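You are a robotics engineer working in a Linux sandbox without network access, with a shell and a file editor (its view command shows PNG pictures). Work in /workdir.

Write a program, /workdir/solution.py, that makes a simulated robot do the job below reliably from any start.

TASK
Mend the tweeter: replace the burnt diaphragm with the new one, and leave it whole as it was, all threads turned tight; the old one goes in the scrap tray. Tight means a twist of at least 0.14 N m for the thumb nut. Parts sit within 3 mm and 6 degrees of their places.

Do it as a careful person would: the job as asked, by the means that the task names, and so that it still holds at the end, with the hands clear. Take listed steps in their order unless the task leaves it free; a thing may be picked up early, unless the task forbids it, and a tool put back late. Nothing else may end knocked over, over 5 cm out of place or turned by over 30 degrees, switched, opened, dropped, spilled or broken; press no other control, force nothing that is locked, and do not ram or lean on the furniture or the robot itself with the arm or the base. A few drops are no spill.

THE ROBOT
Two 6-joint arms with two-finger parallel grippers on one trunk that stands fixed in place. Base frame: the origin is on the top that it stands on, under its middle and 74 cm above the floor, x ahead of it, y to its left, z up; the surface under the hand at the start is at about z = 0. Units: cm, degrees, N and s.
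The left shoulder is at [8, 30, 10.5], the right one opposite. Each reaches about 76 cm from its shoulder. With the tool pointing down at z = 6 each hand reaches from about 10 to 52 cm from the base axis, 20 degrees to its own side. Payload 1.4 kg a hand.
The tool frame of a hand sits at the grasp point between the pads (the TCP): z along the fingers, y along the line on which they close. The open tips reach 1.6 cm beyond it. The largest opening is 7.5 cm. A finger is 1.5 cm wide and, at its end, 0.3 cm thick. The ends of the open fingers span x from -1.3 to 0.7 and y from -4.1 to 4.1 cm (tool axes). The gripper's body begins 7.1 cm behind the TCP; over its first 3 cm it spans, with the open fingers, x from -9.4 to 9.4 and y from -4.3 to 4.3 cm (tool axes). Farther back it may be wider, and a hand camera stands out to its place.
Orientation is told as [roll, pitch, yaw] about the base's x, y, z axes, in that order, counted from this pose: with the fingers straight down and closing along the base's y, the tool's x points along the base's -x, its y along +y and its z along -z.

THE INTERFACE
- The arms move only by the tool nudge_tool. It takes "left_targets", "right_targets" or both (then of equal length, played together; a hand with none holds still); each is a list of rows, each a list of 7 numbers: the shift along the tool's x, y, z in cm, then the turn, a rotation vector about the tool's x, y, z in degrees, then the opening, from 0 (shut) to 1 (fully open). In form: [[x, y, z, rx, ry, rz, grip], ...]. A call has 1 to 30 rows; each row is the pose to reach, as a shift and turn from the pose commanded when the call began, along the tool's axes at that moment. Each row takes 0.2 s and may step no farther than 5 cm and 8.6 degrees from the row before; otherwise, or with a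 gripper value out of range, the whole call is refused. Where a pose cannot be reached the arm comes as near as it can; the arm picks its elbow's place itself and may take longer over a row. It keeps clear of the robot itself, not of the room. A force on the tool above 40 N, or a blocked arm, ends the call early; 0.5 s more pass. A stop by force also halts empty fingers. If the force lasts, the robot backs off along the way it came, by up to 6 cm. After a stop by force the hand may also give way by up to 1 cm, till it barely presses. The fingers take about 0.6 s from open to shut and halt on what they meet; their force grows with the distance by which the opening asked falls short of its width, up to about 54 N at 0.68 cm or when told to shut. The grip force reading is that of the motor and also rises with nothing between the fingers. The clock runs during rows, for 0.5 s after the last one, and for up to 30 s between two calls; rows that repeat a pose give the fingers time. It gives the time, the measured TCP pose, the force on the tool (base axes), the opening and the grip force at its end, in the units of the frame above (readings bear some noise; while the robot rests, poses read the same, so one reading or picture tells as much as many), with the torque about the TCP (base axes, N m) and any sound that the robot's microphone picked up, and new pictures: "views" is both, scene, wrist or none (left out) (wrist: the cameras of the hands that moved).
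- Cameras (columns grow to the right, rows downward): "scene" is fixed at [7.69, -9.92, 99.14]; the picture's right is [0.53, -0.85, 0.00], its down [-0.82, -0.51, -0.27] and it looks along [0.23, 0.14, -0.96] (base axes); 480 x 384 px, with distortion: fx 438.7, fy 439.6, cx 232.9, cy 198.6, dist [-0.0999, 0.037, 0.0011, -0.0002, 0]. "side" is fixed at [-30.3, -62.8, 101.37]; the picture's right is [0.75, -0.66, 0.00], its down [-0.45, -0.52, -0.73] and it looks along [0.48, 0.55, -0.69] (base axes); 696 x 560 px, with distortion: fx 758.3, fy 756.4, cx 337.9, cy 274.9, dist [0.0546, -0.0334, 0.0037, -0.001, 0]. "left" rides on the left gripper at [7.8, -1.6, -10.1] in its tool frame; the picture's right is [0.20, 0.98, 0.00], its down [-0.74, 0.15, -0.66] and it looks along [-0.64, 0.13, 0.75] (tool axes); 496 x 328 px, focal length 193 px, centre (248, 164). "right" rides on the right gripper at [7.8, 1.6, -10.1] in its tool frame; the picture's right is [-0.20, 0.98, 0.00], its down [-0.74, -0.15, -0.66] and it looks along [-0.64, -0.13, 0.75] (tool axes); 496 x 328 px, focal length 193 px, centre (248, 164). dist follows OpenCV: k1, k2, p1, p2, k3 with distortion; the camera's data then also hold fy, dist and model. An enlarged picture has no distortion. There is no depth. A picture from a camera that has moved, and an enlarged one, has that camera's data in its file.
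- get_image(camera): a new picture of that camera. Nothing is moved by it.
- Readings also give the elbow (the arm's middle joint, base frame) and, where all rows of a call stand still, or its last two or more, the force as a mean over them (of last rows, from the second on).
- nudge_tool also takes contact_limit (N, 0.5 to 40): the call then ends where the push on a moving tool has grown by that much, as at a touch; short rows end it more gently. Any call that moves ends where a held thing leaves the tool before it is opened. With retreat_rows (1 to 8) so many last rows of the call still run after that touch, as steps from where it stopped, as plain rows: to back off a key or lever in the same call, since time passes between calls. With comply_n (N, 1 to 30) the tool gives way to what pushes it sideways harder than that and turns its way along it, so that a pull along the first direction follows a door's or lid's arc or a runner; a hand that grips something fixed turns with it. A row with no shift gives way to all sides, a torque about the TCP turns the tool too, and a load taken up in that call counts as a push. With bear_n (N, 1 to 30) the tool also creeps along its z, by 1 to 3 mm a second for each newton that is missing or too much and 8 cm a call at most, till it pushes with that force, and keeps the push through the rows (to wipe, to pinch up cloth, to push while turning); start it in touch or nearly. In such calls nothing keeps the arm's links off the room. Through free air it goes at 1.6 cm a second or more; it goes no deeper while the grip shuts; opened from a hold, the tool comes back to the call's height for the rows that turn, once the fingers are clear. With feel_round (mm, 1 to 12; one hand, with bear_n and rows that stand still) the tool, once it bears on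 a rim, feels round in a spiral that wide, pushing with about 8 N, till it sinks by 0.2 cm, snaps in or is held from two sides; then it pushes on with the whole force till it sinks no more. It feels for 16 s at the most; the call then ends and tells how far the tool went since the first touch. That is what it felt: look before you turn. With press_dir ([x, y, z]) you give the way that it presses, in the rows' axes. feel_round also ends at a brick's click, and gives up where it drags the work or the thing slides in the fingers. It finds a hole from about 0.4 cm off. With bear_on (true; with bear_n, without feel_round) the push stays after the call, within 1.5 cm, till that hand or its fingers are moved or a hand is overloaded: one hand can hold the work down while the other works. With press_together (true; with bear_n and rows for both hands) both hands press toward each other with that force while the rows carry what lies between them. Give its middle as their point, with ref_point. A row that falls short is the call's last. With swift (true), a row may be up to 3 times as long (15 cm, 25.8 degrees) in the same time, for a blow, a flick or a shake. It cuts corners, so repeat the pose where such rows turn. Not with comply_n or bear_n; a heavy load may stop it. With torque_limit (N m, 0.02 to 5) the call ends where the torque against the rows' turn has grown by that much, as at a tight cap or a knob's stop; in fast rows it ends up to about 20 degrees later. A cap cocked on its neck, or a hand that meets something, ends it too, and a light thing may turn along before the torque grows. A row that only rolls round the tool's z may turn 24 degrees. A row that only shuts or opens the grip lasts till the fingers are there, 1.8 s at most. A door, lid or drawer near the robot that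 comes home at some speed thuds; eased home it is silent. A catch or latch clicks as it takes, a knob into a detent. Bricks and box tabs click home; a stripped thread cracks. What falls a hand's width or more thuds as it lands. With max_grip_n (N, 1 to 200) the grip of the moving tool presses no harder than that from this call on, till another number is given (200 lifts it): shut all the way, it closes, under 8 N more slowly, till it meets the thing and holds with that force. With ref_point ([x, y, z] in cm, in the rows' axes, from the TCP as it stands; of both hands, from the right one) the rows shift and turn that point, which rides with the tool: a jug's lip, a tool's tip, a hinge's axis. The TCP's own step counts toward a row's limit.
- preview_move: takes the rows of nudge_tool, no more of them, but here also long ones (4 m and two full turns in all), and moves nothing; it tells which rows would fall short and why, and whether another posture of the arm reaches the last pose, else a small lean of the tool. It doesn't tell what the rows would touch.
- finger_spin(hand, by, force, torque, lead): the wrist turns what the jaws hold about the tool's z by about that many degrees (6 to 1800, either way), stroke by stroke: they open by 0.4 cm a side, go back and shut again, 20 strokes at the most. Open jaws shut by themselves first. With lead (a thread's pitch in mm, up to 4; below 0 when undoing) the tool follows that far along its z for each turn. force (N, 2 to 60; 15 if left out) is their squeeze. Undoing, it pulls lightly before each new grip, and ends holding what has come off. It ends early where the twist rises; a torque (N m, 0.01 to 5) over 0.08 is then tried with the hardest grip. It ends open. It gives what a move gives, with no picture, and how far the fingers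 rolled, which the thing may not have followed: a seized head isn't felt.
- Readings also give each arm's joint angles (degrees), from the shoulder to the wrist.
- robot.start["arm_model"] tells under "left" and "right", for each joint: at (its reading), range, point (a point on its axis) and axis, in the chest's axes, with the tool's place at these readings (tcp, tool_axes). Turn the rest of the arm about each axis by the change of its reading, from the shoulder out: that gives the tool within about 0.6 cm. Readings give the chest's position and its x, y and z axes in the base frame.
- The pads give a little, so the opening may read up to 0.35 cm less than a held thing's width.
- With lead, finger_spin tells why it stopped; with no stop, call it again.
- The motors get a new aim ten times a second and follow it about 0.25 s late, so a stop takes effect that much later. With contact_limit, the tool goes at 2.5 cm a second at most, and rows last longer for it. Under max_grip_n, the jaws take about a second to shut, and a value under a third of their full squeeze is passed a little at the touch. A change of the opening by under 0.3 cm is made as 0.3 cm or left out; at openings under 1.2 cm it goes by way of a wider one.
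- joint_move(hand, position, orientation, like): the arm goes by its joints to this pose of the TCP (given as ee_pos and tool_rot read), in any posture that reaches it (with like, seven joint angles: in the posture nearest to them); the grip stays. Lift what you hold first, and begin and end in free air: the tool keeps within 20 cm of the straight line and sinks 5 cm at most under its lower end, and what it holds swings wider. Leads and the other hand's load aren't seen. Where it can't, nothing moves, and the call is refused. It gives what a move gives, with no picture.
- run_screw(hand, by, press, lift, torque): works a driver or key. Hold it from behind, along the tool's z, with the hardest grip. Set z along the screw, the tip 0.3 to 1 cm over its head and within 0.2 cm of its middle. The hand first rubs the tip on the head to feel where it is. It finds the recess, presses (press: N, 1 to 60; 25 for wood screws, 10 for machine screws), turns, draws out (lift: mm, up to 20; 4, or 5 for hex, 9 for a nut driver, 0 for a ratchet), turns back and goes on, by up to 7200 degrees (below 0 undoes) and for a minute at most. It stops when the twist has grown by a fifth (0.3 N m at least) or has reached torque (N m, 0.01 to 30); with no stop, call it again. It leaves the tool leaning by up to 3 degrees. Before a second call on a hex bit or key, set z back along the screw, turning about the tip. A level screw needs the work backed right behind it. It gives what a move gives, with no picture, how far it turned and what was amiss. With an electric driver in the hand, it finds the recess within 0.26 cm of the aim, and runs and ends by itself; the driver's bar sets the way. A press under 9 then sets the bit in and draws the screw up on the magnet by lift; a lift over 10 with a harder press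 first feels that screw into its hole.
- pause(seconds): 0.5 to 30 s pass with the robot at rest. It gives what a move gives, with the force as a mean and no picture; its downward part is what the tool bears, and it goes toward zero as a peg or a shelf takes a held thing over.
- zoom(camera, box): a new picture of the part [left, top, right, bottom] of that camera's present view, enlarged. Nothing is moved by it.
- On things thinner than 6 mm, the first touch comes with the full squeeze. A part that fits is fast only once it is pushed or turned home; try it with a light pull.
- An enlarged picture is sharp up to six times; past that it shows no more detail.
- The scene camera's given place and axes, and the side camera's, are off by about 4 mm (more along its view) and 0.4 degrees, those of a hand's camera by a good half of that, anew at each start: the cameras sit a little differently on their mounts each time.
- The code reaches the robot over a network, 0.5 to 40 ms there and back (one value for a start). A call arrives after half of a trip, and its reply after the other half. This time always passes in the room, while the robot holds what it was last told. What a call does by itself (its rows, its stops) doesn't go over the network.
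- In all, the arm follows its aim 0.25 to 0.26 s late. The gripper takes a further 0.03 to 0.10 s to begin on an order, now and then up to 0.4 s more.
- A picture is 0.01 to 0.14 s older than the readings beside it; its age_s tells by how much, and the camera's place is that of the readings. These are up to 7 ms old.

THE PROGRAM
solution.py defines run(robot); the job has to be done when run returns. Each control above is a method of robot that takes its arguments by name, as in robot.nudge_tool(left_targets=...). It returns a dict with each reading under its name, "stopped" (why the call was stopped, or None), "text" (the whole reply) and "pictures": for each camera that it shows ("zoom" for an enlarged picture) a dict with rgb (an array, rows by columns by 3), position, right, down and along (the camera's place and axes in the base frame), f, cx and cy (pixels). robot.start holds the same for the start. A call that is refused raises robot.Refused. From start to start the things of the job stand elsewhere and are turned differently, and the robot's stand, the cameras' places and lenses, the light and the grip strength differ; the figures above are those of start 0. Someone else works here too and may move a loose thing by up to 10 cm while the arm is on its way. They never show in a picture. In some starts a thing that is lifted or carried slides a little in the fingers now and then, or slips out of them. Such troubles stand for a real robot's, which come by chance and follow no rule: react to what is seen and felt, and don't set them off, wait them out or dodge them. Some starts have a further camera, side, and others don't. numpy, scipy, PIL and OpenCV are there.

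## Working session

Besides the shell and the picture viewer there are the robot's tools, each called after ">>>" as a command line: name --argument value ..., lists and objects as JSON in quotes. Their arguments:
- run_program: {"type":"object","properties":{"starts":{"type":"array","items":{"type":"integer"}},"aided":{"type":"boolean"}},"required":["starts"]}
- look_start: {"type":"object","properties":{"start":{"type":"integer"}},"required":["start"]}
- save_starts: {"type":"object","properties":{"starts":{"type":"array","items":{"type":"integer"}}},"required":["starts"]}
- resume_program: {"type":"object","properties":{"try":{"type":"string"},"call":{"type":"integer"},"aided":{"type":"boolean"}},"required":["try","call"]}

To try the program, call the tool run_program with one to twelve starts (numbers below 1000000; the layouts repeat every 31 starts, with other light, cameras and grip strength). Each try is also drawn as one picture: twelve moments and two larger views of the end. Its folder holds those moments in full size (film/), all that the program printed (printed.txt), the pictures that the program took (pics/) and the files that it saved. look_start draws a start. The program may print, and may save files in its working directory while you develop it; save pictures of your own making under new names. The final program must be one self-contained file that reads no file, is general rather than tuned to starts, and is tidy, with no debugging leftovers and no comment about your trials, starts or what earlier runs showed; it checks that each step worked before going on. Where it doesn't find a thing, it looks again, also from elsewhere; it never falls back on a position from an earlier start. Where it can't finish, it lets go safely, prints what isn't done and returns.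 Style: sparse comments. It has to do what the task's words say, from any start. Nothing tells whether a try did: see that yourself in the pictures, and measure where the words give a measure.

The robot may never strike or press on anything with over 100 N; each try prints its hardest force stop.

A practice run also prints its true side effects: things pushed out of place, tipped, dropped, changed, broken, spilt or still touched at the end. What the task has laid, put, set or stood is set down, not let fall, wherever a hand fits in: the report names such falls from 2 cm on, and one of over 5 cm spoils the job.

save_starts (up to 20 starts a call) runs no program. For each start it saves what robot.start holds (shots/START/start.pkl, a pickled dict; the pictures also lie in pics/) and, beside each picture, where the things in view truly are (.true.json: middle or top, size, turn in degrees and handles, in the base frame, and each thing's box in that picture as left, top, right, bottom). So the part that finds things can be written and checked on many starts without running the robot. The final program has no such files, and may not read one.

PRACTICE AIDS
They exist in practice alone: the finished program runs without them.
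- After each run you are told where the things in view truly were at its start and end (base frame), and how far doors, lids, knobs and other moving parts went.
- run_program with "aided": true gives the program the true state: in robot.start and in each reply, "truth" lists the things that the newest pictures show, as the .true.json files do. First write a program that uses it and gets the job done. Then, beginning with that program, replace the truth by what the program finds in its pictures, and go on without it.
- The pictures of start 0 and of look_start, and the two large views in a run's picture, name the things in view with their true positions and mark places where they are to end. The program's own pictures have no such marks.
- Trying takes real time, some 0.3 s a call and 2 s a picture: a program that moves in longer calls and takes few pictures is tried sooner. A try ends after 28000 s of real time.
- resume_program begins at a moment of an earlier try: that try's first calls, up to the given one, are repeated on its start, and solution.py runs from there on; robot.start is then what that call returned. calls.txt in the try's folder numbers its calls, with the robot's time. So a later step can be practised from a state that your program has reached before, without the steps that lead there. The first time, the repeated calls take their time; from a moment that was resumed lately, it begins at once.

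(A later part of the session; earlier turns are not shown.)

```bash
cd /workdir && cat off.py mock.py src/dev.py mk.sh blob.sh final.sh exp/blob.py exp/short.py exp/drop.py; ls runs/049_start339 | head -60; nproc; free -g | head -2
```

```text
import glob,sys
exec(''.join(open('src/'+f+'.py').read() for f in 'a_geo dev b_vis c_arm d_move e_parts f_bench g_hands h_job'.split()))
def load(fn):
    d,data=pickle.load(open(fn,'rb')); v=View.__new__(View); v.__dict__.update(d); v.last=None
    v.image=cv2.GaussianBlur(np.float32(v.rgb*d.get('gains',1)),(0,0),0.9); return v,data
def draw(v):
    im=v.rgb[:,:,::-1].copy(); im[(cv2.morphologyEx(v.hidden,cv2.MORPH_GRADIENT,np.ones((2,2)))>0)]=(255,0,255)
    L=v.last
    if L:
        for p,g in zip(L['uv'],L['good']): cv2.circle(im,tuple(int(x) for x in np.clip(p,-1e4,1e4)*16),14,(0,255,0) if g else (0,0,255),-1,cv2.LINE_AA,4)
    return im
def sheet(ims,cols=3,fn='v/m.png',scale=1):
    h,w=ims[0].shape[:2]; ims=[cv2.resize(i,(int(w*scale),int(h*scale)),interpolation=cv2.INTER_AREA) for i in ims]
    while len(ims)%cols: ims.append(ims[0]*0)
    cv2.imwrite(fn,np.vstack([np.hstack(ims[i:i+cols]) for i in range(0,len(ims),cols)]))
"""ideal-kinematics smoke test of the job logic: python3 mock.py starts..."""
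exec(open('off.py').read())
import json,re
LOG=[]
def log(*a): LOG.append(' '.join('%.2f'%x if isinstance(x,(float,np.floating)) else str(x) for x in a))
snap=lambda *a:''; dev_call=lambda *a:None; dev_step=lambda j:None; Counted=lambda r:r
def truths(k):
    tr={}
    for c in ('scene','side','left','right'):
        for t in json.load(open(f'shots/{k}/pics/000_{c}.true.json'))['things']:
            if 'centre' in t: tr[t['name']]=t
    return tr
class Mock:
    Refused=KeyError
    def __init__(s,k):
        s.start=pickle.load(open(f'shots/{k}/start.pkl','rb')); s.st=dict(s.start); s.tr=truths(k); s.worst=9; s.short=0; s.t=0
    def pause(s,**k): return dict(s.st,stopped=None)
    def nudge_tool(s,views,**k):
        sd='left' if 'left_targets' in k else 'right'; rows=np.array(k[sd+'_targets']); job=s.job; arm=job.arms[sd=='right']
        P=[np.eye(4)]+[pose(r[:3],turn(r[3:6])) for r in rows]; d=np.array([between(a,b) for a,b in zip(P,P[1:])]); m=3 if k.get('swift') else 1; s.t+=.5+.2*len(rows)
        assert len(rows)<=30 and np.linalg.norm(d[:,:3],axis=1).max()<=5*m and np.linalg.norm(d[:,3:6],axis=1).max()<=8.6*m,np.abs(d).max(0)
        T=arm.read@pose(rows[-1,:3],turn(rows[-1,3:6]))
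        if 'bear_n' in k:
            P=T@arm.load.held; up=P[2,3]>6
            goal=job.home(arm.load)[2,3]+.5*(arm.load in job.nuts) if up else arm.load.standing(P,BOARD_Z)[2,3]
            T=raised(T,goal-P[2,3])
        q=arm.chain.solve(T)
        if q is None or arm.chain.slack(q)<-.5: s.short+=1; log('SHORT',T[:3,3],q); q=arm.joints if q is None else q
        R=T[:3,:3]@downward(0).T
        s.st[sd+'_tool_rot']=np.degrees([np.arctan2(R[2,1],R[2,2]),-np.arcsin(R[2,0]),np.arctan2(R[1,0],R[0,0])])
        s.st[sd+'_ee_pos']=T[:3,3]-arm.bias; j=np.zeros(7); j[Chain.USED]=q; s.st[sd+'_joint angles']=j
        g=rows[-1,6]*OPEN
        if g==0: g=arm.load.width if arm.load else min((p for p in job.parts if p.pose is not None),key=lambda p:length(apply(p.pose,[0,0,p.grip])-T[:3,3])).width
        s.st[sd+'_finger_gap']=g
        return dict(s.st,stopped='torque' if 'torque_limit' in k else None)
Arm.find_fingertips=lambda s:True
class MJob(Job):
    def __init__(s,r): Job0.__init__(s,r); r.job=s; s.r=r; s.hook=getattr(r,'hook',None)
    def find_tweeter(s):
        next(s.surveys()); t=s.r.tr['tweeter magnet']; s.tweeter=upright([*t['centre'][:2],0]); s.located=True; s.main=s.nearest(s.tweeter[:3,3])[0]
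        for p in s.parts:
            if p.mounted: p.pose=s.home(p)
        c=s.tweeter[:2,3]; s.bare=(np.abs(GRID[...,0]-c[0]+.5)<13.7)&(np.abs(GRID[...,1]-c[1])<31.7); s.far_edge=c[0]+13.2
        s.rule_out(np.r_[c+[1,22.5]],4); s.rule_out(np.r_[c+[2,20]],4); s.rule_out(np.array(s.r.tr['new diaphragm']['centre']),3.6); s.rule_out(c,7); s.rule_out(np.array(s.r.tr['scrap tray']['centre']),8); s.rule_out(np.r_[c+[-12.5,0]],2.5)
    def map_board(s,e): pass
    def find_tray(s): next(s.surveys()); t=s.r.tr['scrap tray']; s.tray=upright([*t['centre'][:2],BOARD_Z],t['yaw'])
    def see_tray(s,*a): return True
    def is_bare(s,*a): return True
    def in_hand(s,a): pass
    def examine(s,arm,part,T,reach=1,**k): return T
    def sight(s,arm,wide=False): arm.sightings=[(arm.joints,np.zeros(6))]; return True
    def find(s,part):
        if part.last is None: part.pose=upright([*s.r.tr['new diaphragm']['centre'][:2],1.7])
        else:
            t=tilt_of(part.last); ax=np.cross([0,0,1],part.last[:3,2]); t=0 if t<35 else 58 if t<70 else 90 if t<135 else 180
            part.pose=part.standing(pose(part.last[:3,3],turn(ax/(length(ax)+1e-9)*t)),BOARD_Z)
        p=apply(part.pose,part.pivot)
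        assert any(s.face(arm,p,a) for arm in s.nearest(p) for a in (0,55,-55))
    def repair(s):
        if s.hook: s.hook(s)
        Job0.repair(s)
Job0=Job; Job=MJob
if __name__=='__main__':
    for k in map(int,sys.argv[1:]):
        LOG.clear(); r=Mock(k); t0=time.time(); print(k,end=' '); _p=print; globals()['print']=lambda *a,**k:_p(*[str(x)[:50] for x in a],end='; '); run(r); globals()['print']=_p
        print('   short',r.short,'t %.0f cpu %.0f'%(r.t,time.time()-t0),' '.join(l.split()[-3][0]+l.split()[-2] for l in LOG if l.startswith('R plan')),[re.search(r'\[.*\]',l).group(0) for l in LOG if l.startswith('R spot back')],[l.split()[-2:] for l in LOG if l.startswith('R sweep') and float(l.split()[-1])-float(l.split()[-2])<200][:1])
import pickle, time, os
np.set_printoptions(precision=2, suppress=True, linewidth=220)
_LOG=[None]; _N=[0]; _T=[0.0]; _C=[0]
def log(*a):
    if _LOG[0] is None: _LOG[0]=open('log.txt','a')
    print('[%d %.0fs]'%(_C[0],_T[0]),*[('%.2f'%x if isinstance(x,(float,np.floating)) else x) for x in a],file=_LOG[0],flush=True)
def dev_call(rig,name,args):
    o=rig.state; _T[0]=o['time']
    sd=args.get('hand') or ('left' if 'left_targets' in args else 'right')
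    known=('time','left_ee','left_tool','left_force','left_ft','left_finger','left_grip','left_joint a','left_elbow','right_ee','right_tool','right_force','right_ft','right_finger','right_grip','right_joint a','right_elbow','chest','left joints allow','right joints allow')
    extra=[l for l in o['text'].split('\n') if not l.startswith(known)]
    a={k:v for k,v in args.items() if k not in ('views','hand') and 'targets' not in k}
    r=args.get(sd+'_targets')
    log('    .',name[:6],sd[0],'' if r is None else '%d>%s'%(len(r),np.array(r[-1])),a or '','p',np.array(o[sd+'_ee_pos']),np.array(o[sd+'_tool_rot']),'F',o[sd+'_force'],'Tz',o[sd+'_ft_torque'][2],'gap',o[sd+'_finger_gap'],o[sd+'_gripper_force'],'q',o[sd+'_joint angles'][4],o[sd+'_joint angles'][6],o['stopped'] or '',' | '.join(extra))
def snap(view,name,*data):
    im=view.rgb[:,:,::-1].copy(); im[(cv2.morphologyEx(view.hidden,cv2.MORPH_GRADIENT,np.ones((2,2)))>0)]=(255,0,255)
    L=getattr(view,'last',None)
    if L:
        for p,g in zip(L['uv'],L['good']): cv2.circle(im,tuple(int(x) for x in np.clip(p,-1e4,1e4)*16),14,(0,255,0) if g else (0,0,255),-1,cv2.LINE_AA,4)
    _N[0]+=1; fn='s%03d_%s'%(_N[0],name); cv2.imwrite(fn+'.jpg',im)
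    if data:
        d=dict(view.__dict__); d.pop('image'); pickle.dump((d,data),open(fn+'.pkl','wb'))
    return fn
class Counted:
    def __init__(s,r): s._r=r; s.start=r.start; s.Refused=r.Refused
    def __getattr__(s,n):
        f=getattr(s._r,n)
        def g(**k):
            _C[0]+=1; return f(**k)
        return g
def truth(rig,*names,cams=('scene','side')):
    out=[]
    for c in cams:
        if c not in rig.lenses: continue
        for t in rig.robot.get_image(camera=c).get('truth',[]):
            if 'centre' in t and any(n in t['name'] for n in names):
                x=(t['name'],t['centre'],t['yaw'],t['tilt'])
                if x not in out: out.append(x)
    log('TRUTH',out); return out
def side_shot(rig,p,r,name):
    for c in ('scene','side'):
        if c in rig.lenses:
            X=apply(inv(rig.lenses[c].pose),p); snap(rig.enlarge(c,[X-[r,r,0],X+[r,r,0]]),name+c)
def checkpoint(job,tag):
    job.rig.call('pause',seconds=.5)
    f=open('cp_%s_%d.pkl'%(tag,_C[0]),'wb'); Pick(f).dump((job,_C[0],_N[0])); f.close(); log('R checkpoint',tag,_C[0])
def restore(robot,blob):
    import base64, io
    job,_C[0],_N[0]=Unpick(io.BytesIO(base64.b64decode(blob))).load()
    for p,q in zip(job.parts,[diaphragm(job.old.name),diaphragm(job.new.name),back_cover()]+[thumb_nut(k) for k in range(3)]):
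        for k in ('flip','ears','tilts','least_lean'): setattr(p,k,getattr(q,k))
    job.rig.robot=Counted(robot); job.rig.state=robot.start; job.rig.call('pause',seconds=.5)
    return job
class Pick(pickle.Pickler):
    def persistent_id(s,o):
        if isinstance(o,type) and o.__name__ in globals() and o.__module__==Pick.__module__: return o.__name__
        if isinstance(o,Counted) or (isinstance(o,dict) and 'left_ee_pos' in o) or (isinstance(o,np.ndarray) and o.size>150000): return 'None'
        for n in ('DIAPHRAGM','NUT','COVER'):
            if o is globals().get(n): return n
class Unpick(pickle.Unpickler):
    def persistent_load(s,n): return globals().get(n)
def dev_step(job):
    if job.tray is not None: checkpoint(job,'s')
def dev_start(job): pass
#!/bin/bash
cd /workdir; cat src/a_geo.py src/dev.py src/b_vis.py src/c_arm.py src/d_move.py src/e_parts.py src/f_bench.py src/g_hands.py src/h_job.py exp/guard.py "$@" | grep -v '^    job = Job(robot)$' > solution.py; python3 -m py_compile solution.py
#!/bin/bash
echo "BLOB='$(base64 -w0 $1)'" > /workdir/exp/blob.py
#!/bin/bash
cd /workdir; cat src/a_geo.py src/b_vis.py src/c_arm.py src/d_move.py src/e_parts.py src/f_bench.py src/g_hands.py src/h_job.py | grep -v '#DEV$' > solution.py; python3 -m py_compile solution.py
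python3 lint.py
BLOB='gASVoI0AAAAAAACMA0pvYpRRKYGUfZQojANyaWeUjANSaWeUUSmBlH2UKIwFcm9ib3SUjAROb25llFGMBXN0YXRllGgIUYwGbGVuc2VzlH2UKIwFc2NlbmWUjARWaWV3lFEpgZR9lCiMA3JnYpRoCFGMBHNpemWUjBZudW1weS5fY29yZS5tdWx0aWFycmF5lIwMX3JlY29uc3RydWN0lJOUjAVudW1weZSMB25kYXJyYXmUk5RLAIWUQwFilIeUUpQoSwFLAoWUaBWMBWR0eXBllJOUjAJpOJSJiIeUUpQoSwOMATyUTk5OSv////9K/////0sAdJRiiUMQ4AEAAAAAAACAAQAAAAAAAJR0lGKMAWaUaBRoF0sAhZRoGYeUUpQoSwFLAoWUaB6MAmY4lImIh5RSlChLA2giTk5OSv////9K/////0sAdJRiiUMQmpmZmZm5fUCamZmZmcl9QJR0lGKMBmNlbnRyZZRoFGgXSwCFlGgZh5RSlChLAUsChZRoLYlDEM3MzMzMDG1AMzMzMzPDaECUdJRijARkaXN0lGgUaBdLAIWUaBmHlFKUKEsBSwWFlGgtiUMoidLe4AuTub+LbOf7qfGiPy9uowG8BVI/LUMc6+I2Kr8AAAAAAAAAAJR0lGKMBHBvc2WUaBRoF0sAhZRoGYeUUpQoSwFLBEsEhpRoLYlDgIJpsevxNsy/1AUiNjbu7b8eCRqGvLXRP4/C9ShcDyBAWopicoE277/a6XBRXg7LP1qno2AAAbC/PQrXo3A9IEBpRnJo9v3zvlhNI6T+J9K/sUZSCHCv7r9xPQrXo9BXQAAAAAAAAAAAAAAAAAAAAAAAAAAAAAAAAAAAAAAAAPA/lHSUYowFaW1hZ2WUaAhRjAZoaWRkZW6UaAhRdWKMBXJpZ2h0lGgNUSmBlH2UKGgQaAhRaBFoFGgXSwCFlGgZh5RSlChLAUsChZRoIYlDEPABAAAAAAAASAEAAAAAAACUdJRiaCZoFGgXSwCFlGgZh5RSlChLAUsChZRoLYlDEM3MzMzMHGhAzczMzMwcaECUdJRiaDFoFGgXSwCFlGgZh5RSlChLAUsChZRoLYlDEAAAAAAA8G5AAAAAAABwZECUdJRiaDhOaD9oFGgXSwCFlGgZh5RSlChLAUsESwSGlGgtiUOAFWYrlHwSyj8esBPPzofnPzFOy+8er+Q/MzMzMzPzP0ARmuFuEFTvP7YlKRT4K8S/k3lAzqmKwL/sUbgehSs8wM8ziysiAHw//NCNzp8X5T+TFSb6VhDovylcj8L1KDdAAAAAAAAAAAAAAAAAAAAAAAAAAAAAAAAAAAAAAAAA8D+UdJRiaEZoCFFoR2gIUXVijARsZWZ0lGgNUSmBlH2UKGgQaAhRaBFoFGgXSwCFlGgZh5RSlChLAUsChZRoIYlDEPABAAAAAAAASAEAAAAAAACUdJRiaCZoFGgXSwCFlGgZh5RSlChLAUsChZRoLYlDEM3MzMzMHGhAzczMzMwcaECUdJRiaDFoFGgXSwCFlGgZh5RSlChLAUsChZRoLYlDEAAAAAAA8G5AAAAAAABwZECUdJRiaDhOaD9oFGgXSwCFlGgZh5RSlChLAUsESwSGlGgtiUOAqC9+5cFHyr/JsrtfVpznPz0drcRwk+Q/cT0K16MQQECvoPovelHvP8NiaTOs08M/zBMR++k/wT+kcD0K1yM8QPoXGaI1viW/r2X2y+IF5T8Q9PqpGCDov3E9CtejMDdAAAAAAAAAAAAAAAAAAAAAAAAAAAAAAAAAAAAAAAAA8D+UdJRiaEZoCFFoR2gIUXVijARzaWRllGgNUSmBlH2UKGgQaAhRaBFoFGgXSwCFlGgZh5RSlChLAUsChZRoIYlDELgCAAAAAAAAMAIAAAAAAACUdJRiaCZoFGgXSwCFlGgZh5RSlChLAUsChZRoLYlDEGZmZmZmsodAMzMzMzOjh0CUdJRiaDFoFGgXSwCFlGgZh5RSlChLAUsChZRoLYlDEGZmZmZmFnVAZmZmZmYmcUCUdJRiaDhoFGgXSwCFlGgZh5RSlChLAUsFhZRoLYlDKKMjufyH9Ks/0m9fB84Zob+srdhfdk9uP/yp8dJNYlC/AAAAAAAAAACUdJRiaD9oFGgXSwCFlGgZh5RSlChLAUsESwSGlGgtiUOAnSOfZ64l7b+MDJrQAoy9vwDh2hqFXNk/pHA9Ctej/D8GAUXlTGravxHQl8dLTtA/o+doM9X767+F61G4HrVRQKzAN8IEbf++iXgazQe57r/blGo1pebRv83MzMzMrEJAAAAAAAAAAAAAAAAAAAAAAAAAAAAAAAAAAAAAAAAA8D+UdJRiaEZoCFFoR2gIUXVidXVijARhcm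1zlF2UKIwDQXJtlFEpgZR9lChoA2gFjARzaWRllIwEbGVmdJSMBWNoYWlulIwFQ2hhaW6UUSmBlH2UKIwEaG9tZZRoFGgXSwCFlGgZh5RSlChLAUsGhZRoLYlDMOF6FK5H4co/uB6F61H4OEDD9ShcjyJSQDMzMzMzo1RAZmZmZmZ2VkAfhetRuB7VP5R0lGKMBmxpbWl0c5RoFGgXSwCFlGgZh5RSlChLAUsGSwKGlGgtiUNgAAAAAACAYsAAAAAAAKBlQAAAAAAAAFbAAAAAAACAXUAAAAAAAAAAQAAAAAAA4GVAAAAAAAAAVsAAAAAAAABWQAAAAAAAAABAAAAAAABAZkAAAAAAAIBdwAAAAAAAgF1AlHSUYowGcG9pbnRzlGgUaBdLAIWUaBmHlFKUKEsBSwZLA4aUaC2JQ5D2KFyPwvUXQMP1KFyPAj5AkML1KFyPGUD2KFyPwvUfQAAAAAAAAD5A9ihcj8L1JECjcD0K1yMzQPYoXI/C9T1A9ihcj8I1QUB7FK5H4RpGQB+F61G43j1AFK5H4XqUQkAzMzMzMxNIQF2PwvUo3D1AAAAAAADAPUCamZmZmRlGQF2PwvUo3D1AexSuR+E6OkCUdJRijARheGVzlGgUaBdLAIWUaBmHlFKUKEsBSwZLA4aUaC2JQ5AAAAAAAAAAAAAAAAAAAAAAAAAAAAAA8L+zvVrCsn1tP/M8HGny/+8/AAAAAAAAAACzvVrCsn1tP/M8HGny/+8/AAAAAAAAAACzvVrCsn1tP/M8HGny/+8/AAAAAAAAAAD0XE8k8f/vP+K8BJexfW2/bnNmo7MFUr8Lrw08JalTPwFBjh7cemQ/kkW+7/f/7z+UdJRijAR0b29slGgUaBdLAIWUaBmHlFKUKEsBSwRLBIaUaC2JQ4B1D3R9/v/vvwAAAAAAAAAASKfWQimpU7+kcD0K1+NDQAAAAAAAAAAA////////7z8AAAAAAAAAAFK4HoXr0T1ASKfWQimpUz8AAAAAAAAAAHUPdH3+/++/w/UoXI9CKkAAAAAAAAAAAAAAAAAAAAAAAAAAAAAAAAAAAAAAAADwP5R0lGKMBGZvb3SUaBRoF0sAhZRoGYeUUpQoSwFLAoWUaC2JQxD2KFyPwvUXQMP1KFyPAj5AlHSUYnVijAVtb3VudJRoFGgXSwCFlGgZh5RSlChLAUsESwSGlGgtiUOA1BIGxYvzyT9lgPb5lKHnv8rinZ4ZlOS/xPns4I2oH0DJJ09x3VXvP92zTbXAlcM/GDnFNskGwT+UWGg/pz75vwCYJjfKiiU/mij2zp4D5b/TLvrhESLoP3fySfvzlCTAAAAAAAAAAAAAAAAAAAAAAAAAAAAAAAAAAAAAAAAA8D+UdJRiaAloCFGMB3JlYWRpbmeUaBRoF0sAhZRoGYeUUpQoSwFLBEsEhpRoLYlDgMz/lOWUfem/igT6YAPX4j/8EPSvc5HBP3dCscX+DUFABB8o9wCo4j9PiSRdxtzpPwU+x6xbSbW/by9jnwUQKECe5zCc/HbEv68wp9cJOow/YywPANWV779AprrBYfwvQAAAAAAAAAAAAAAAAAAAAAAAAAAAAAAAAAAAAAAAAPA/lHSUYowEYmlhc5RoFGgXSwCFlGgZh5RSlChLAUsDhZRoLYlDGAC/IyzarMU/AGCrEGVlnb8A1AeNHxmov5R0lGKMB29wZW5pbmeURz/2ZmZmZmZmjAlzaWdodGluZ3OUXZQoaBRoF0sAhZRoGYeUUpQoSwFLBoWUaC2JQzAzMzMzM7NCQGZmZmZm5jRAzczMzMzMUEAzMzMzM3NUQGZmZmZmhlZAAAAAAAAAAACUdJRiaBRoF0sAhZRoGYeUUpQoSwFLBoWUaC2JQzBgxSk3SYLwv0AhqfRrGdi/AAzgiqbarT82X6i/I+z4v8/k0dThpum/3tewy1FU+z+UdJRihpRoFGgXSwCFlGgZh5RSlChLAUsGhZRoLYlDMDMzMzMzsz9AMzMzMzMzL0AAAAAAAOBUQGZmZmZmZlVAZmZmZmbmWEAAAAAAAOBaQJR0lGJoFGgXSwCFlGgZh5RSlChLAUsGhZRoLYlDMADAjqZmiei/QOkxGwEq2b+A7H0VXg2zP9YqE7nQsvu/wrsxLoBK7b+zJJhRNAj/P5R0lGKGlGgUaBdLAIWUaBmHlFKUKEsBSwaFlGgtiUMwmpmZmZnZQEBmZmZmZmYuQAAAAAAA4FVAAAAAAABAUUAzMzMzM9NWQJqZmZmZmQHAlHSUYmgUaBdLAIWUaBmHlFKUKEsBSwaFlGgtiUMw4AocEDos8L+ATAt9Ku7WvwAOsPv5LqQ/3EJ2fc7u+L/TtQv/fyzrv03H0hnhPgNAlHSUYoaUaBRoF0sAhZRoGYeUUpQoSw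FLBoWUaC2JQzAAAAAAAIBBQAAAAAAAACxAZmZmZmYmVkCamZmZmVlUQM3MzMzMLFRAZmZmZmYmXMCUdJRiaBRoF0sAhZRoGYeUUpQoSwFLBoWUaC2JQzDATJ+fQvXtv0CxVxPklM2/AAxfVVcuuT/D6NGdKFL9v4+QR/h5AOO/RObZx8dtAUCUdJRihpRoFGgXSwCFlGgZh5RSlChLAUsGhZRoLYlDMDMzMzMzc0NAMzMzMzMzNkBmZmZmZsZSQGZmZmZmhlRAMzMzMzOTV0BmZmZmZiZaQJR0lGJoFGgXSwCFlGgZh5RSlChLAUsGhZRoLYlDMIA9oGJHvOm/IOO8ttJt2r8A+e3aP4a3P/kO3a8dkvS/7UvgS0vb4r/MHb0pKRgAQJR0lGKGlGgUaBdLAIWUaBmHlFKUKEsBSwaFlGgtiUMwzczMzMxMRUDNzMzMzAxBQGZmZmZmZk5AzczMzMysVEAzMzMzM9N< truncated 160872 characters >AAAAAAAAAAAAAAAAAAAAAAAAAAAAAAAAAAAAAAAAAAAAAAAAAAAAAAAAAAAAAAAAAAAAAAAAAAAAAAAAAAAAAAAAAAAAAAAAAAAAAAAAAAAAAAAAAAAAAAAAAAAAAAAAAAAAAAAAAAAAAAAAAAAAAAAAAAAAAAAAAAAAAAAAAAAAAAAAAAAAAAAAAAAAAAAAAAAAAAAAAAAAAAAAAAAAAAAAAAAAAAAAAAAAAAAAAAAAAAAAAAAAAAAAAAAAAAAAAAAAAAAAAAAAAAAAAAAAAAAAAAAAAAAAAAAAAAAAAAAAAAAAAAAAAAAAAAAAAAAAAAAAAAAAAAAAAAAAAAAAAAAAAAAAAAAAAAAAAAAAAAAAAAAAAAAAAAAAAAAAAAAAAAAAAAAAAAAAAAAAAAAAAAAAAAAAAAAAAAAAAAAAAAAAAAAAAAAAAAAAAAAAAAAAAAAAAAAAAAAAAAAAAAAAAAAAAAAAAAAAAAAAAAAAAAAAAAAAAAAAAAAAAAAAAAAAAAAAAAAAAAAAAAAAAAAAAAAAAAAAAAAAAAAAAAAAAAAAAAAAAAAAAAAAAAAAAAAAAAAAAAAAAAAAAAAAAAAAAAAAAAAAAAAAAAAAAAAAAAAAAAAAAAAAAAAAAAAAAAAAAAAAAAAAAAAAAAAAAAAAAAAAAAAAAAAAAAAAAAAAAAAAAAAAAAAAAAAAAAAAAAAAAAAAAAAAAAAAAAAAAAAAAAAAAAAAAAAAAAAAAAAAAAAAAAAAAAAAAAAAAAAAAAAAAAAAAAAAAAAAAAAAAAAAAAAAAAAAAAAAAAAAAAAAAAAAAAAAAAAAAAAAAAAAAAAAAAAAAAAAAAAAAAAAAAAAAAAAAAAAAAAAAAAAAAAAAAAAAAAAAAAAAAAAAAAAAAAAAAAAAAAAAAAAAAAAAAAAAAAAAAAAAAAAAAAAAAAAAAAAAAAAAAAAAAAAAAAAAAAAAAAAAAAAAAAAAAAAAAAAAAAAAAAAAAAAAAAAAAAAAAAAAAAAAAAAAAAAAAAAAAAAAAAAAAAAAAAAAAAAAAAAAAAAAAAAAAAAAAAAAAAAAAAAAAAAAAAAAAAAAAAAAAAAAAAAAAAAAAAAAAAAAAAAAAAAAAAAAAAAAAAAAAAAAAAAAAAAAAAAAAAAAAAAAAAAAAAAAAAAAAAAAAAAAAAAAAAAAAAAAAAAAAAAAAAAAAAAAAAAAAAAAAAAAAAAAAAAAAAAAAAAAAAAAAAAAAAAAAAAAAAAAAAAAAAAAAAAAAAAAAAAAAAAAAAAAAAAAAAAAAAAAAAAAAAAAAAAAAAAAAAAAAAAAAAAAAAAAAAAAAAAAAAAAAAAAAAAAAAAAAAAAAAAAAAAAAAAAAAAAAAAAAAAAAAAAAAAAAAAAAAAAAAAAAAAAAAAAAAAAAAAAAAAAAAAAAAAAAAAAAAAAAAAAAAAAAAAAAAAAAAAAAAAAAAAAAAAAAAAAAAAAAAAAAAAAAAAAAAAAAAAAAAAAAAAAAAAAAAAAAAAAAAAAAAAAAAAAAAAAAAAAAAAAAAAAAAAAAAAAAAAAAAAAAAAAAAAAAAAAAAAAAAAAAAAAAAAAAAAAAAAAAAAAAAAAAAAAAAAAAAAAAAAAAAAAAAAAAAAAAAAAAAAAAAAAAAAAAAAAAAAAAAAAAAAAAAAAAAAAAAAAAAAAAAAAAAAAAAAAAAAAAAAAAAAAAAAAAAAAAAAAAAAAAAAAAAAAAAAAAAAAAAAAAAAAAAAAAAAAAAAAAAAAAAAAAAAAAAAAAAAAAAAAAAAAAAAAAAAAAAAAAAAAAAAAAAAAAAAAAAAAAAAAAAAAAAAAAAAAAAAAAAAAAAAAAAAAAAAAAAAAAAAAAAAAAAAAAAAAAAAAAAAAAAAAAAAAAAAAAAA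AAAAAAAAAAAAAAAAAAAAAAAAAAAAAAAAAAAAAAAAAAAAAAAAAAAAAAAAAAAAAAAAAAAAAAAAAAAAAAAAAAAAAAAAAAAAAAAAAAAAAAAAAAAAAAAAAAAAAAAAAAAAAAAAAAAAAAAAAAAAAAAAAAAAAAAAAAAAAAAAAAAAAAAAAAAAAAAAAAAAAAAAAAAAAAAAAAAAAAAAAAAAAAAAAAAAAAAAAAAAAAAAAAAAAAAAAAAAAAAAAAAAAAAAAAAAAAAAAAAAAAAAAAAAAAAAAAAAAAAAAAAAAAAAAAAAAAAAAAAAAAAAAAAAAAAAAAAAAAAAAAAAAAAAAAAAAAAAAAAAAAAAAAAAAAAAAAAAAAAAAAAAAAAAAAAAAAAAAAAAAAAAAAAAAAAAAAAAAAAAAAAAAAAAAAAAAAAAAAAAAAAAAAAAAAAAAAAAAAAAAAAAAAAAAAAAAAAAAAAAAAAAAAAAAAAAAAAAAAAAAAAAAAAAAAAAAAAAAAAAAAAAAAAAAAAAAAAAAAAAAAAAAAAAAAAAAAAAAAAAAAAAAAAAAAAAAAAAAAAAAAAAAAAAAAAAAAAAAAAAAAAAAAAAAAAAAAAAAAAAAAAAAAAAAAAAAAAAAAAAAAAAAAAAAAAAAAAAAAAAAAAAAAAAAAAAAAAAAAAAAAAAAAAAAAAAAAAAAAAAAAAAAAAAAAAAAAAAAAAAAAAAAAAAAAAAAAAAAAAAAAAAAAAAAAAAAAAAAAAAAAAAAAAAAAAAAAAAAAAAAAAAAAAAAAAAAAAAAAAAAAAAAAAAAAAAAAAAAAAAAAAAAAAAAAAAAAAAAAAAAAAAAAAAAAAAAAAAAAAAAAAAAAAAAAAAAAAAAAAAAAAAAAAAAAAAAAAAAAAAAAAAAAAAAAAAAAAAAAAAAAAAAAAAAAAAAAAAAAAAAAAAAAAAAAAAAAAAAAAAAAAAAAAAAAAAAAAAAAAAAAAAAAAAAAAAAAAAAAAAAAAAAAAAAAAAAAAAAAAAAAAAAAAAAAAAAAAAAAAAAAAAAAAAAAAAAAAAAAAAAAAAAAAAAAAAAAAAAAAAAAAAAAAAAAAAAAAAAAAAAAAAAAAAAAAAAAAAAAAAAAAAAAAAAAAAAAAAAAAAAAAAAAAAAAAAAAAAAAAAAAAAAAAAAAAAAAAAAAAAAAAAAAAAAAAAAAAAAAAAAAAAAAAAAAAAAAAAAAAAAAAAAAAAAAAAAAAAAAAAAAAAAAAAAAAAAAAAAAAAAAAAAAAAAAAAAAAAAAAAAAAAAAAAAAAAAAAAAAAAAAAAAAAAAAAAAAAAAAAAAAAAAAAAAAAAAAAAAAAAAAAAAAAAAAAAAAAAAAAAAAAAAAAAAAAAAAAAAAAAAAAAAAAAAAAAAAAAAAAAAAAAAAAAAAAAAAAAAAAAAAAAAAAAAAAAAAAAAAAAAAAAAAAAAAAAAAAAAAAAAAAAAAAAAAAAAAAAAAAAAAAAAAAAAAAAAAAAAAAAAAAAAAAAAAAAAAAAAAAAAAAAAAAAAAAAAAAAAAAAAAAAAAAAAAAAAAAAAAAAAAAAAAAAAAAAAAAAAAAAAAAAAAAAAAAAAAAAAAAAAAAAAAAAAAAAAAAAAAAAAAAAAAAAAAAAAAAAAAAAAAAAAAAAAAAAAAAAAAAAAAAAAAAAAAAAAAAAAAAAAAAAAAAAAAAAAAAAAAAAAAAAAAAAAAAAAAAAAAAAAAAAAAAAAAAAAAAAAAAAAAAAAAAAAAAAAAAAAAAAAAAAAAAAAAAAAAAAAAAAAAAAAAAAAAAAAAAAAAAAAAAAAAAAAAAAAAAAAAAAAAAAAAAAAAAAAAAAAAAAAAAAAAAAAAAAAAAAAAAAAAAAAAAAAAAAAAAAAAAAAAAAAAAAAAAAAAAAAAAAAAAAAAAAAAAAAAAAAAAAAAAAAAAAAAAAAAAAAAAAAAAAAAAAAAAAAAAAAAAAAAAAAAAAAAAAAAAAAAAAAAAAAAAAAAAAAAAAAAAAAAAAAAAAAAAAAAAAAAAAAAAAAAAAAAAAAAAAAAAAAAAAAAAAAAAAAAAAAAAAAAAAAAAAAAAAAAAAAAAAAAAAAAAAAAAAAAAAAAAAAAAAAAAAAAAAAAAAAAAAAAAAAAAAAAAAAAAAAAAAAAAAAAAAAAAAAAAAAAAAAAAAAAAAAAAAAAAAAAAAAAAAAAAAAAAAAAAAAAAAAAAAAAAAAAAAAAAAAAAAAAAAAAAAAAAAAAAAAAAAAAAAAAAAAAAAAAAAAAAAAAAAAAAAAAAAAAAAAAAAAAAAAAAAAAAAAAAAAAAAAAAAAAAAAAAAAAAAAAAAAAAAAAAAAAAAAAAAAAAAAAAAAAAAAAAAAAAAAAAAAAAAAAAAAAAAAAAAAAAAAAAAAAAAAAAAAAAAAAAAAAAAAAAAAAAAAAAAAAAA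AAAAAAAAAAAAAAAAAAAAAAAAAAAAAAAAAAAAAAAAAAAAAAAAAAAAAAAAAAAAAAAAAAAAAAAAAAAAAAAAAAAAAAAAAAAAAAAAAAAAAAAAAAAAAAAAAAAAAAAAAAAAAAAAAAAAAAAAAAAAAAAAAAAAAAAAAAAAAAAAAAAAAAAAAAAAAAAAAAAAAAAAAAAAAAAAAAAAAAAAAAAAAAAAAAAAAAAAAAAAAAAAAAAAAAAAAAAAAAAAAAAAAAAAAAAAAAAAAAAAAAAAAAAAAAAAAAAAAAAAAAAAAAAAAAAAAAAAAAAAAAAAAAAAAAAAAAAAAAAAAAAAAAAAAAAAAAAAAAAAAAAAAAAAAAAAAAAAAAAAAAAAAAAAAAAAAAAAAAAAAAAAAAAAAAAAAAAAAAAAAAAAAAAAAAAAAAAAAAAAAAAAAAAAAAAAAAAAAAAAAAAAAAAAAAAAAAAAAAAAAAAAAAAAAAAAAAAAAAAAAAAAAAAAAAAAAAAAAAAAAAAAAAAAAAAAAAAAAAAAAAAAAAAAAAAAAAAAAAAAAAAAAAAAAAAAAAAAAAAAAAAAAAAAAAAAAAAAAAAAAAAAAAAAAAAAAAAAAAAAAAAAAAAAAAAAAAAAAAAAAAAAAAAAAAAAAAAAAAAAAAAAAAAAAAAAAAAAAAAAAAAAAAAAAAAAAAAAAAAAAAAAAAAAAAAAAAAAAAAAAAAAAAAAAAAAAAAAAAAAAAAAAAAAAAAAAAAAAAAAAAAAAAAAAAAAAAAAAAAAAAAAAAAAAAAAAAAAAAAAAAAAAAAAAAAAAAAAAAAAAAAAAAAAAAAAAAAAAAAAAAAAAAAAAAAAAAAAAAAAAAAAAAAAAAAAAAAAAAAAAAAAAAAAAAAAAAAAAAAAAAAAAAAAAAAAAAAAAAAAAAAAAAAAAAAAAAAAAAAAAAAAAAAAAAAAAAAAAAAAAAAAAAAAAAAAAAAAAAAAAAAAAAAAAAAAAAAAAAAAAAAAAAAAAAAAAAAAAAAAAAAAAAAAAAAAAAAAAAAAAAAAAAAAAAAAAAAAAAAAAAAAAAAAAAAAAAAAAAAAAAAAAAAAAAAAAAAAAAAAAAAAAAAAAAAAAAAAAAAAAAAAAAAAAAAAAAAAAAAAAAAAAAAAAAAAAAAAAAAAAAAAAAAAAAAAAAAAAAAAAAAAAAAAAAAAAAAAAAAAAAAAAAAAAAAAAAAAAAAAAAAAAAAAAAAAAAAAAAAAAAAAAAAAAAAAAAAAAAAAAAAAAAAAAAAAAAAAAAAAAAAAAAAAAAAAAAAAAAAAAAAAAAAAAAAAAAAAAAAAAAAAAAAAAAAAAAAAAAAAAAAAAAAAAAAAAAAAAAAAAAAAAAAAAAAAAAAAAAAAAAAAAAAAAAAAAAAAAAAAAAAAAAAAAAAAAAAAAAAAAAAAAAAAAAAAAAAAAAAAAAAAAAAAAAAAAAAAAAAAAAAAAAAAAAAAAAAAAAAAAAAAAAAAAAAAAAAAAAAAAAAAAAAAAAAAAAAAAAAAAAAAAAAAAAAAAAAAAAAAAAAAAAAAAAAAAAAAAAAAAAAAAAAAAAAAAAAAAAAAAAAAAAAAAAAAAAAAAAAAAAAAAAAAAAAAAAAAAAAAAAAAAAAAAAAAAAAAAAAAAAAAAAAAAAAAAAAAAAAAAAAAAAAAAAAAAAAAAAAAAAAAAAAAAAAAAAAAAAAAAAAAAAAAAAAAAAAAAAAAAAAAAAAAAAAAAAAAAAAAAAAAAAAAAAAAAAAAAAAAAAAAAAAAAAAAAAAAAAAAAAAAAAAAAAAAAAAAAAAAAAAAAAAAAAAAAAAAAAAAAAAAAAAAAAAAAAAAAAAAAAAAAAAAAAAAAAAAAAAAAAAAAAAAAAAAAAAAAAAAAAAAAAAAAAAAAAAAAAAAAAAAAAAAAAAAAAAAAAAAAAAAAAAAAAAAAAAAAAAAAAAAAAAAAAAAAAAAAAAAAAAAAAAAAAAAAAAAAAAAAAAAAAAAAAAAAAAAAAAAAAAAAAAAAAAAAAAAAAAAAAAAAAAAAAAAAAAAAAAAAAAAAAAAAAAAAAAAAAAAAAAAAAAAAAAAAAAAAAAAAAAAAAAAAAAAAAAAAAAAAAAAAAAAAAAAAAAAAAAAAAAAAAAAAAAAAAAAAAAAAAAAAAAAAAAAAAAAAAAAAAAAAAAAAAAAAAAAAAAAAAAAAAAAAAAAAAAAAAAAAAAAAAAAAAAAAAAAAAAAAAAAAAAAAAAAAAAAAAAAAAAAAAAAAAAAAAAAAAAAAAAAAAAAAAAAAAAAAAAAAAAAAAAAAAAAAAAAAAAAAAAAAAAAAAAAAAAAAAAAAAAAAAAAAAAAAAAAAAAAAAAAAAAAAAAAAAAAAAAAAAAAAAAAAAAAAAAAAAAAAAAAAAAAAAAAAAAAAAAAAAAAAAAAAAAAAAAAAAAA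AAAAAAAAAAAAAAAAAAAAAAAAAAAAAAAAAAAAAAAAAAAAAAAAAAAAAAAAAAAAAAAAAAAAAAAAAAAAAAAAAAAAAAAAAAAAAAAAAAAAAAAAAAAAAAAAAAAAAAAAAAAAAAAAAAAAAAAAAAAAAAAAAAAAAAAAAAAAAAAAAAAAAAAAAAAAAAAAAAAAAAAAAAAAAAAAAAAAAAAAAAAAAAAAAAAAAAAAAAAAAAAAAAAAAAAAAAAAAAAAAAAAAAAAAAAAAAAAAAAAAAAAAAAAAAAAAAAAAAAAAAAAAAAAAAAAAAAAAAAAAAAAAAAAAAAAAAAAAAAAAAAAAAAAAAAAAAAAAAAAAAAAAAAAAAAAAAAAAAAAAAAAAAAAAAAAAAAAAAAAAAAAAAAAAAAAAAAAAAAAAAAAAAAAAAAAAAAAAAAAAAAAAAAAAAAAAAAAAAAAAAAAAAAAAAAAAAAAAAAAAAAAAAAAAAAAAAAAAAAAAAAAAAAAAAAAAAAAAAAAAAAAAAAAAAAAAAAAAAAAAAAAAAAAAAAAAAAAAAAAAAAAAAAAAAAAAAAAAAAAAAAAAAAAAAAAAAAAAAAAAAAAAAAAAAAAAAAAAAAAAAAAAAAAAAAAAAAAAAAAAAAAAAAAAAAAAAAAAAAAAAAAAAAAAAAAAAAAAAAAAAAAAAAAAAAAAAAAAAAAAAAAAAAAAAAAAAAAAAAAAAAAAAAAAAAAAAAAAAAAAAAAAAAAAAAAAAAAAAAAAAAAAAAAAAAAAAAAAAAAAAAAAAAAAAAAAAAAAAAAAAAAAAAAAAAAAAAAAAAAAAAAAAAAAAAAAAAAAAAAAAAAAAAAAAAAAAAAAAAAAAAAAAAAAAAAAAAAAAAAAAAAAAAAAAAAAAAAAAAAAAAAAAAAAAAAAAAAAAAAAAAAAAAAAAAAAAAAAAAAAAAAAAAAAAAAAAAAAAAAAAAAAAAAAAAAAAAAAAAAAAAAAAAAAAAAAAAAAAAAAAAAAAAAAAAAAAAAAAAAAAAAAAAAAAAAAAAAAAAAAAAAAAAAAAAAAAAAAAAAAAAAAAAAAAAAAAAAAAAAAAAAAAAAAAAAAAAAAAAAAAAAAAAAAAAAAAAAAAAAAAAAAAAAAAAAAAAAAAAAAAAAAAAAAAAAAAAAAAAAAAAAAAAAAAAAAAAAAAAAAAAAAAAAAAAAAAAAAAAAAAAAAAAAAAAAAAAAAAAAAAAAAAAAAAAAAAAAAAAAAAAAAAAAAAAAAAAAAAAAAAAAAAAAAAAAAAAAAAAAAAAAAAAAAAAAAAAAAAAAAAAAAAAAAAAAAAAAAAAAAAAAAAAAAAAAAAAAAAAAAAAAAAAAAAAAAAAAAAAAAAAAAAAAAAAAAAAAAAAAAAAAAAAAAAAAAAAAAAAAAAAAAAAAAAAAAAAAAAAAAAAAAAAAAAAAAAAAAAAAAAAAAAAAAAAAAAAAAAAAAAAAAAAAAAAAAAAAAAAAAAAAAAAAAAAAAAAAAAAAAAAAAAAAAAAAAAAAAAAAAAAAAAAAAAAAAAAAAAAAAAAAAAAAAAAAAAAAAAAAAAAAAAAAAAAAAAAAAAAAAAAAAAAAAAAAAAAAAAAAAAAAAAAAAAAAAAAAAAAAAAAAAAAAAAAAAAAAAAAAAAAAAAAAAAAAAAAAAAAAAAAAAAAAAAAAAAAAAAAAAAAAAAAAAAAAAAAAAAAAAAAAAAAAAAAAAAAAAAAAAAAAAAAAAAAAAAAAAAAAAAAAAAAAAAAAAAAAAAAAAAAAAAAAAAAAAAAAAAAAAAAAAAAAAAAAAAAAAAAAAAAAAAAAAAAAAAAAAAAAAAAAAAAAAAAAAAAAAAAAAAAAAAAAAAAAAAAAAAAAAAAAAAAAAAAAAAAAAAAAAAAAAAAAAAAAAAAAAAAAAAAAAAAAAAAAAAAAAAAAAAAAAAAAAAAAAAAAAAAAAAAAAAAAAAAAAAAAAAAAAAAAAAAAAAAAAAAAAAAAAAAAAAAAAAAAAAAAAAAAAAAAAAAAAAAAAAAAAAAAAAAAAAAAAAAAAAAAAAAAAAAAAAAAAAAAAAAAAAAAAAAAAAAAAAAAAAAAAAAAAAAAAAAAAAAAAAAAAAAAAAAAAAAAAAAAAAAAAAAAAAAAAAAAAAAAAAAAAAAAAAAAAAAAAAAAAAAAAAAAAAAAAAAAAAAAAAAAAAAAAAAAAAAAAAAAAAAAAAAAAAAAAAAAAAAAAAAAAAAAAAAAAAAAAAAAAAAAAAAAAAAAAAAAAAAAAAAAAAAAAAAAAAAAAAAAAAAAAAAAAAAAAAAAAAAAAAAAAAAAAAAAAAAAAAAAAAAAAAAAAAAAAAAAAAAAAAAAAAAAAAAAAAAAAAAAAAAAAAAAAAAAAAAAAAAAAAAAAAAAAAAAAAAAAAAAAAAAAAAAAAAAAAAAAAAAAAAAAAAA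AAAAAAAAAAAAAAAAAAAAAAAAAAAAAAAAAAAAAAAAAAAAAAAAAAAAAAAAAAAAAAAAAAAAAAAAAAAAAAAAAAAAAAAAAAAAAAAAAAAAAAAAAAAAAAAAAAAAAAAAAAAAAAAAAAAAAAAAAAAAAAAAAAAAAAAAAAAAAAAAAAAAAAAAAAAAAAAAAAAAAAAAAAAAAAAAAAAAAAAAAAAAAAAAAAAAAAAAAAAAAAAAAAAAAAAAAAAAAAAAAAAAAAAAAAAAAAAAAAAAAAAAAAAAAAAAAAAAAAAAAAAAAAAAAAAAAAAAAAAAAAAAAAAAAAAAAAAAAAAAAAAAAAAAAAAAAAAAAAAAAAAAAAAAAAAAAAAAAAAAAAAAAAAAAAAAAAAAAAAAAAAAAAAAAAAAAAAAAAAAAAAAAAAAAAAAAAAAAAAAAAAAAAAAAAAAAAAAAAAAAAAAAAAAAAAAAAAAAAAAAAAAAAAAAAAAAAAAAAAAAAAAAAAAAAAAAAAAAAAAAAAAAAAAAAAAAAAAAAAAAAAAAAAAAAAAAAAAAAAAAAAAAAAAAAAAAAAAAAAAAAAAAAAAAAAAAAAAAAAAAAAAAAAAAAAAAAAAAAAAAAAAAAAAAAAAAAAAAAAAAAAAAAAAAAAAAAAAAAAAAAAAAAAAAAAAAAAAAAAAAAAAAAAAAAAAAAAAAAAAAAAAAAAAAAAAAAAAAAAAAAAAAAAAAAAAAAAAAAAAAAAAAAAAAAAAAAAAAAAAAAAAAAAAAAAAAAAAAAAAAAAAAAAAAAAAAAAAAAAAAAAAAAAAAAAAAAAAAAAAAAAAAAAAAAAAAAAAAAAAAAAAAAAAAAAAAAAAAAAAAAAAAAAAAAAAAAAAAAAAAAAAAAAAAAAAAAAAAAAAAAAAAAAAAAAAAAAAAAAAAAAAAAAAAAAAAAAAAAAAAAAAAAAAAAAAAAAAAAAAAAAAAAAAAAAAAAAAAAAAAAAAAAAAAAAAAAAAAAAAAAAAAAAAAAAAAAAAAAAAAAAAAAAAAAAAAAAAAAAAAAAAAAAAAAAAAAAAAAAAAAAAAAAAAAAAAAAAAAAAAAAAAAAAAAAAAAAAAAAAAAAAAAAAAAAAAAAAAAAAAAAAAAAAAAAAAAAAAAAAAAAAAAAAAAAAAAAAAAAAAAAAAAAAAAAAAAAAAAAAAAAAAAAAAAAAAAAAAAAAAAAAAAAAAAAAAAAAAAAAAAAAAAAAAAAAAAAAAAAAAAAAAAAAAAAAAAAAAAAAAAAAAAAAAAAAAAAAAAAAAAAAAAAAAAAAAAAAAAAAAAAAAAAAAAAAAAAAAAAAAAAAAAAAAAAAAAAAAAAAAAAAAAAAAAAAAAAAAAAAAAAAAAAAAAAAAAAAAAAAAAAAAAAAAAAAAAAAAAAAAAAAAAAAAAAAAAAAAAAAAAAAAAAAAAAAAAAAAAAAAAAAAAAAAAAAAAAAAAAAAAAAAAAAAAAAAAAAAAAAAAAAAAAAAAAAAAAAAAAAAAAAAAAAAAAAAAAAAAAAAAAAAAAAAAAAAAAAAAAAAAAAAAAAAAAAAAAAAAAAAAAAAAAAAAAAAAAAAAAAAAAAAAAAAAAAAAAAAAAAAAAAAAAAAAAAAAAAAAAAAAAAAAAAAAAAAAAAAAAAAAAAAAAAAAAAAAAAAAAAAAAAAAAAAAAAAAAAAAAAAAAAAAAAAAAAAAAAAAAAAAAAAAAAAAAAAAAAAAAAAAAAAAAAAAAAAAAAAAAAAAAAAAAAAAAAAAAAAAAAAAAAAAAAAAAAAAAAAAAAAAAAAAAAAAAAAAAAAAAAAAAAAAAAAAAAAAAAAAAAAAAAAAAAAAAAAAAAAAAAAAAAAAAAAAAAAAAAAAAAAAAAAAAAAAAAAAAAAAAAAAAAAAAAAAAAAAAAAAAAAAAAAAAAAAAAAAAAAAAAAAAAAAAAAAAAAAAAAAAAAAAAAAAAAAAAAAAAAAAAAAAAAAAAAAAAAAAAAAAAAAAAAAAAAAAAAAAAAAAAAAAAAAAAAAAAAAAAAAAAAAAAAAAAAAAAAAAAAAAAAAAAAAAAAAAAAAAAAAAAAAAAAAAAAAAAAAAAAAAAAAAAAAAAAAAAAAAAAAAAAAAAAAAAAAAAAAAAAAAAAAAAAAAAAAAAAAAAAAAAAAAAAAAAAAAAAAAAAAAAAAAAAAAAAAAAAAAAAAAAAAAAAAACV+QAAAAAAAACUdJRijAhmYXJfZWRnZZRqbgIAAGgtQwgAAAAAAGBIQJSGlFKUjAhmaXh0dXJlc5RdlChdlChLAEsASwhHAAAAAAAAAABHQDQAAAAAAABLBGVdlChqbgIAAGgtQwj2KFyPwvUXQJSGlFKUam4CAABoLUMIw/UoXI8CPkCUhpRSlEsHSwBLFksEZV2UKGpuAgAAaC1DCPYoXI/C9RdAlIaUUpRqbgI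AAGgtQwg9CtejcP09wJSGlFKUSwdLAEsWSwRlZYwGYWN0aXZllGiijARtYWlulGiijAhzY3JhcHBlZJSIjAlpbnNwZWN0ZWSUiXViTekBS4uHlC4='
_adv0=Job.advance
def advance(self):
    _S[0]+=1
    if _S[0]>STEPS: self.inspected=True; return
    return _adv0(self)
_S=[0]; Job.advance=advance
DROPS=dict(p=0.4,most=4,tr=.4,tw=0,names=('nut','cover','diaphragm'))
_travel=Bench.travel
_D=dict(n=0,rng=None,seen=set())
def travel(self,arm,goal):
    if _D['rng'] is None: _D['rng']=np.random.default_rng(int(abs(sum(self.rig.robot.start['left_ee_pos'])*1000+sum(self.rig.robot.start['right_ee_pos'])*37000))+DROPS.get('seed',0))
    rng=_D['rng']; part=arm.load
    key=(part.name,self.new.mounted) if part else None
    if part is None or key in _D['seen'] or _D['n']>=DROPS['most'] or not any(n in part.name for n in DROPS['names']): return _travel(self,arm,goal)
    _D['seen'].add(key)
    if rng.random()>DROPS['p']: return _travel(self,arm,goal)
    path=route(arm,goal,self.room(arm.gap,arm.load),2.5)
    k=int(rng.integers(0,max(1,min(len(path)-3,13))))
    _D['n']+=1; log('R DROP',part.name,k,len(path),(path[k]@part.held)[:3,3]-self.tweeter[:3,3])
    p=path[:k+3]; w=min(7.5,part.width+1.0)
    try: arm.follow(p+[p[-1]]*6,[0]*k+[w]*3+[0])
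    finally: side_shot(self.rig,self.tweeter[:3,3]+[0,0,3],16,'drop')
    log('R NODROP'); return _travel(self,arm,goal)
Bench.travel=travel
_r2=run
def run(robot):
    import builtins
    P=builtins.print; out=[]
    globals()['print']=lambda *a,**k:(P(*a,**k) if 'file' in k else out.append(str(a[0])))
    _r2(robot); P(len(out)-1,'troubles;',out[-1][:100])

_adv=Job.advance
def advance(self):
    rng=_D['rng']
    if rng is not None and self.located and self.tray is not None and all(p.pose is not None for p in self.parts):
        u=rng.random()
        if u<DROPS.get('tw',0) and 'tw' not in _D['seen']:
            _D['seen'].add('tw'); a=rng.uniform(0,7); d=rng.uniform(2,8)
            T=moved(self.tweeter,[d*np.cos(a),d*np.sin(a),0,0,0,rng.uniform(-15,15)]); log('R DROP fake tweeter',between(self.tweeter,T))
            for p in self.parts:
                if p.mounted: p.pose=T@inv(self.tweeter)@p.pose
            self.tweeter=T
        if not self.cover.mounted and not self.scrapped and 'tr' not in _D['seen']:
            _D['seen'].add('tr')
            if rng.random()<DROPS.get('tr',0):
                a=rng.uniform(0,7); d=rng.uniform(4,10); self.tray=moved(self.tray,[d*np.cos(a),d*np.sin(a),0,0,0,rng.uniform(-20,20)]); log('R DROP fake tray',d*np.cos(a),d*np.sin(a))
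    return _adv(self)
Job.advance=advance
bare.png
calls.txt
cp_s_108.pkl
cp_s_120.pkl
cp_s_141.pkl
cp_s_145.pkl
cp_s_189.pkl
cp_s_247.pkl
cp_s_268.pkl
cp_s_27.pkl
cp_s_288.pkl
cp_s_328.pkl
cp_s_33.pkl
cp_s_371.pkl
cp_s_405.pkl
cp_s_453.pkl
cp_s_495.pkl
cp_s_534.pkl
cp_s_573.pkl
cp_s_609.pkl
cp_s_623.pkl
cp_s_637.pkl
cp_s_651.pkl
cp_s_75.pkl
cp_s_88.pkl
film
film.png
log.txt
pics
printed.txt
s001_survey.jpg
s001_survey.pkl
s002_survey.jpg
s002_survey.pkl
s003_tweeter.jpg
s003_tweeter.pkl
s004_board.jpg
s004_board.pkl
s005_board.jpg
s005_board.pkl
s006_tw.jpg
s006_tw.pkl
s007_tw.jpg
s007_tw.pkl
s008_board.jpg
s008_board.pkl
s009_tw.jpg
s009_tw.pkl
s010_tw.jpg
s010_tw.pkl
s011_board.jpg
s011_board.pkl
s012_survey.jpg
s012_survey.pkl
s013_survey.jpg
s013_survey.pkl
s014_tray.jpg
s014_tray.pkl
s015_survey.jpg
s015_survey.pkl
2
               total        used        free      shared  buff/cache   available
Mem:               3           0           3           0           0           3
```

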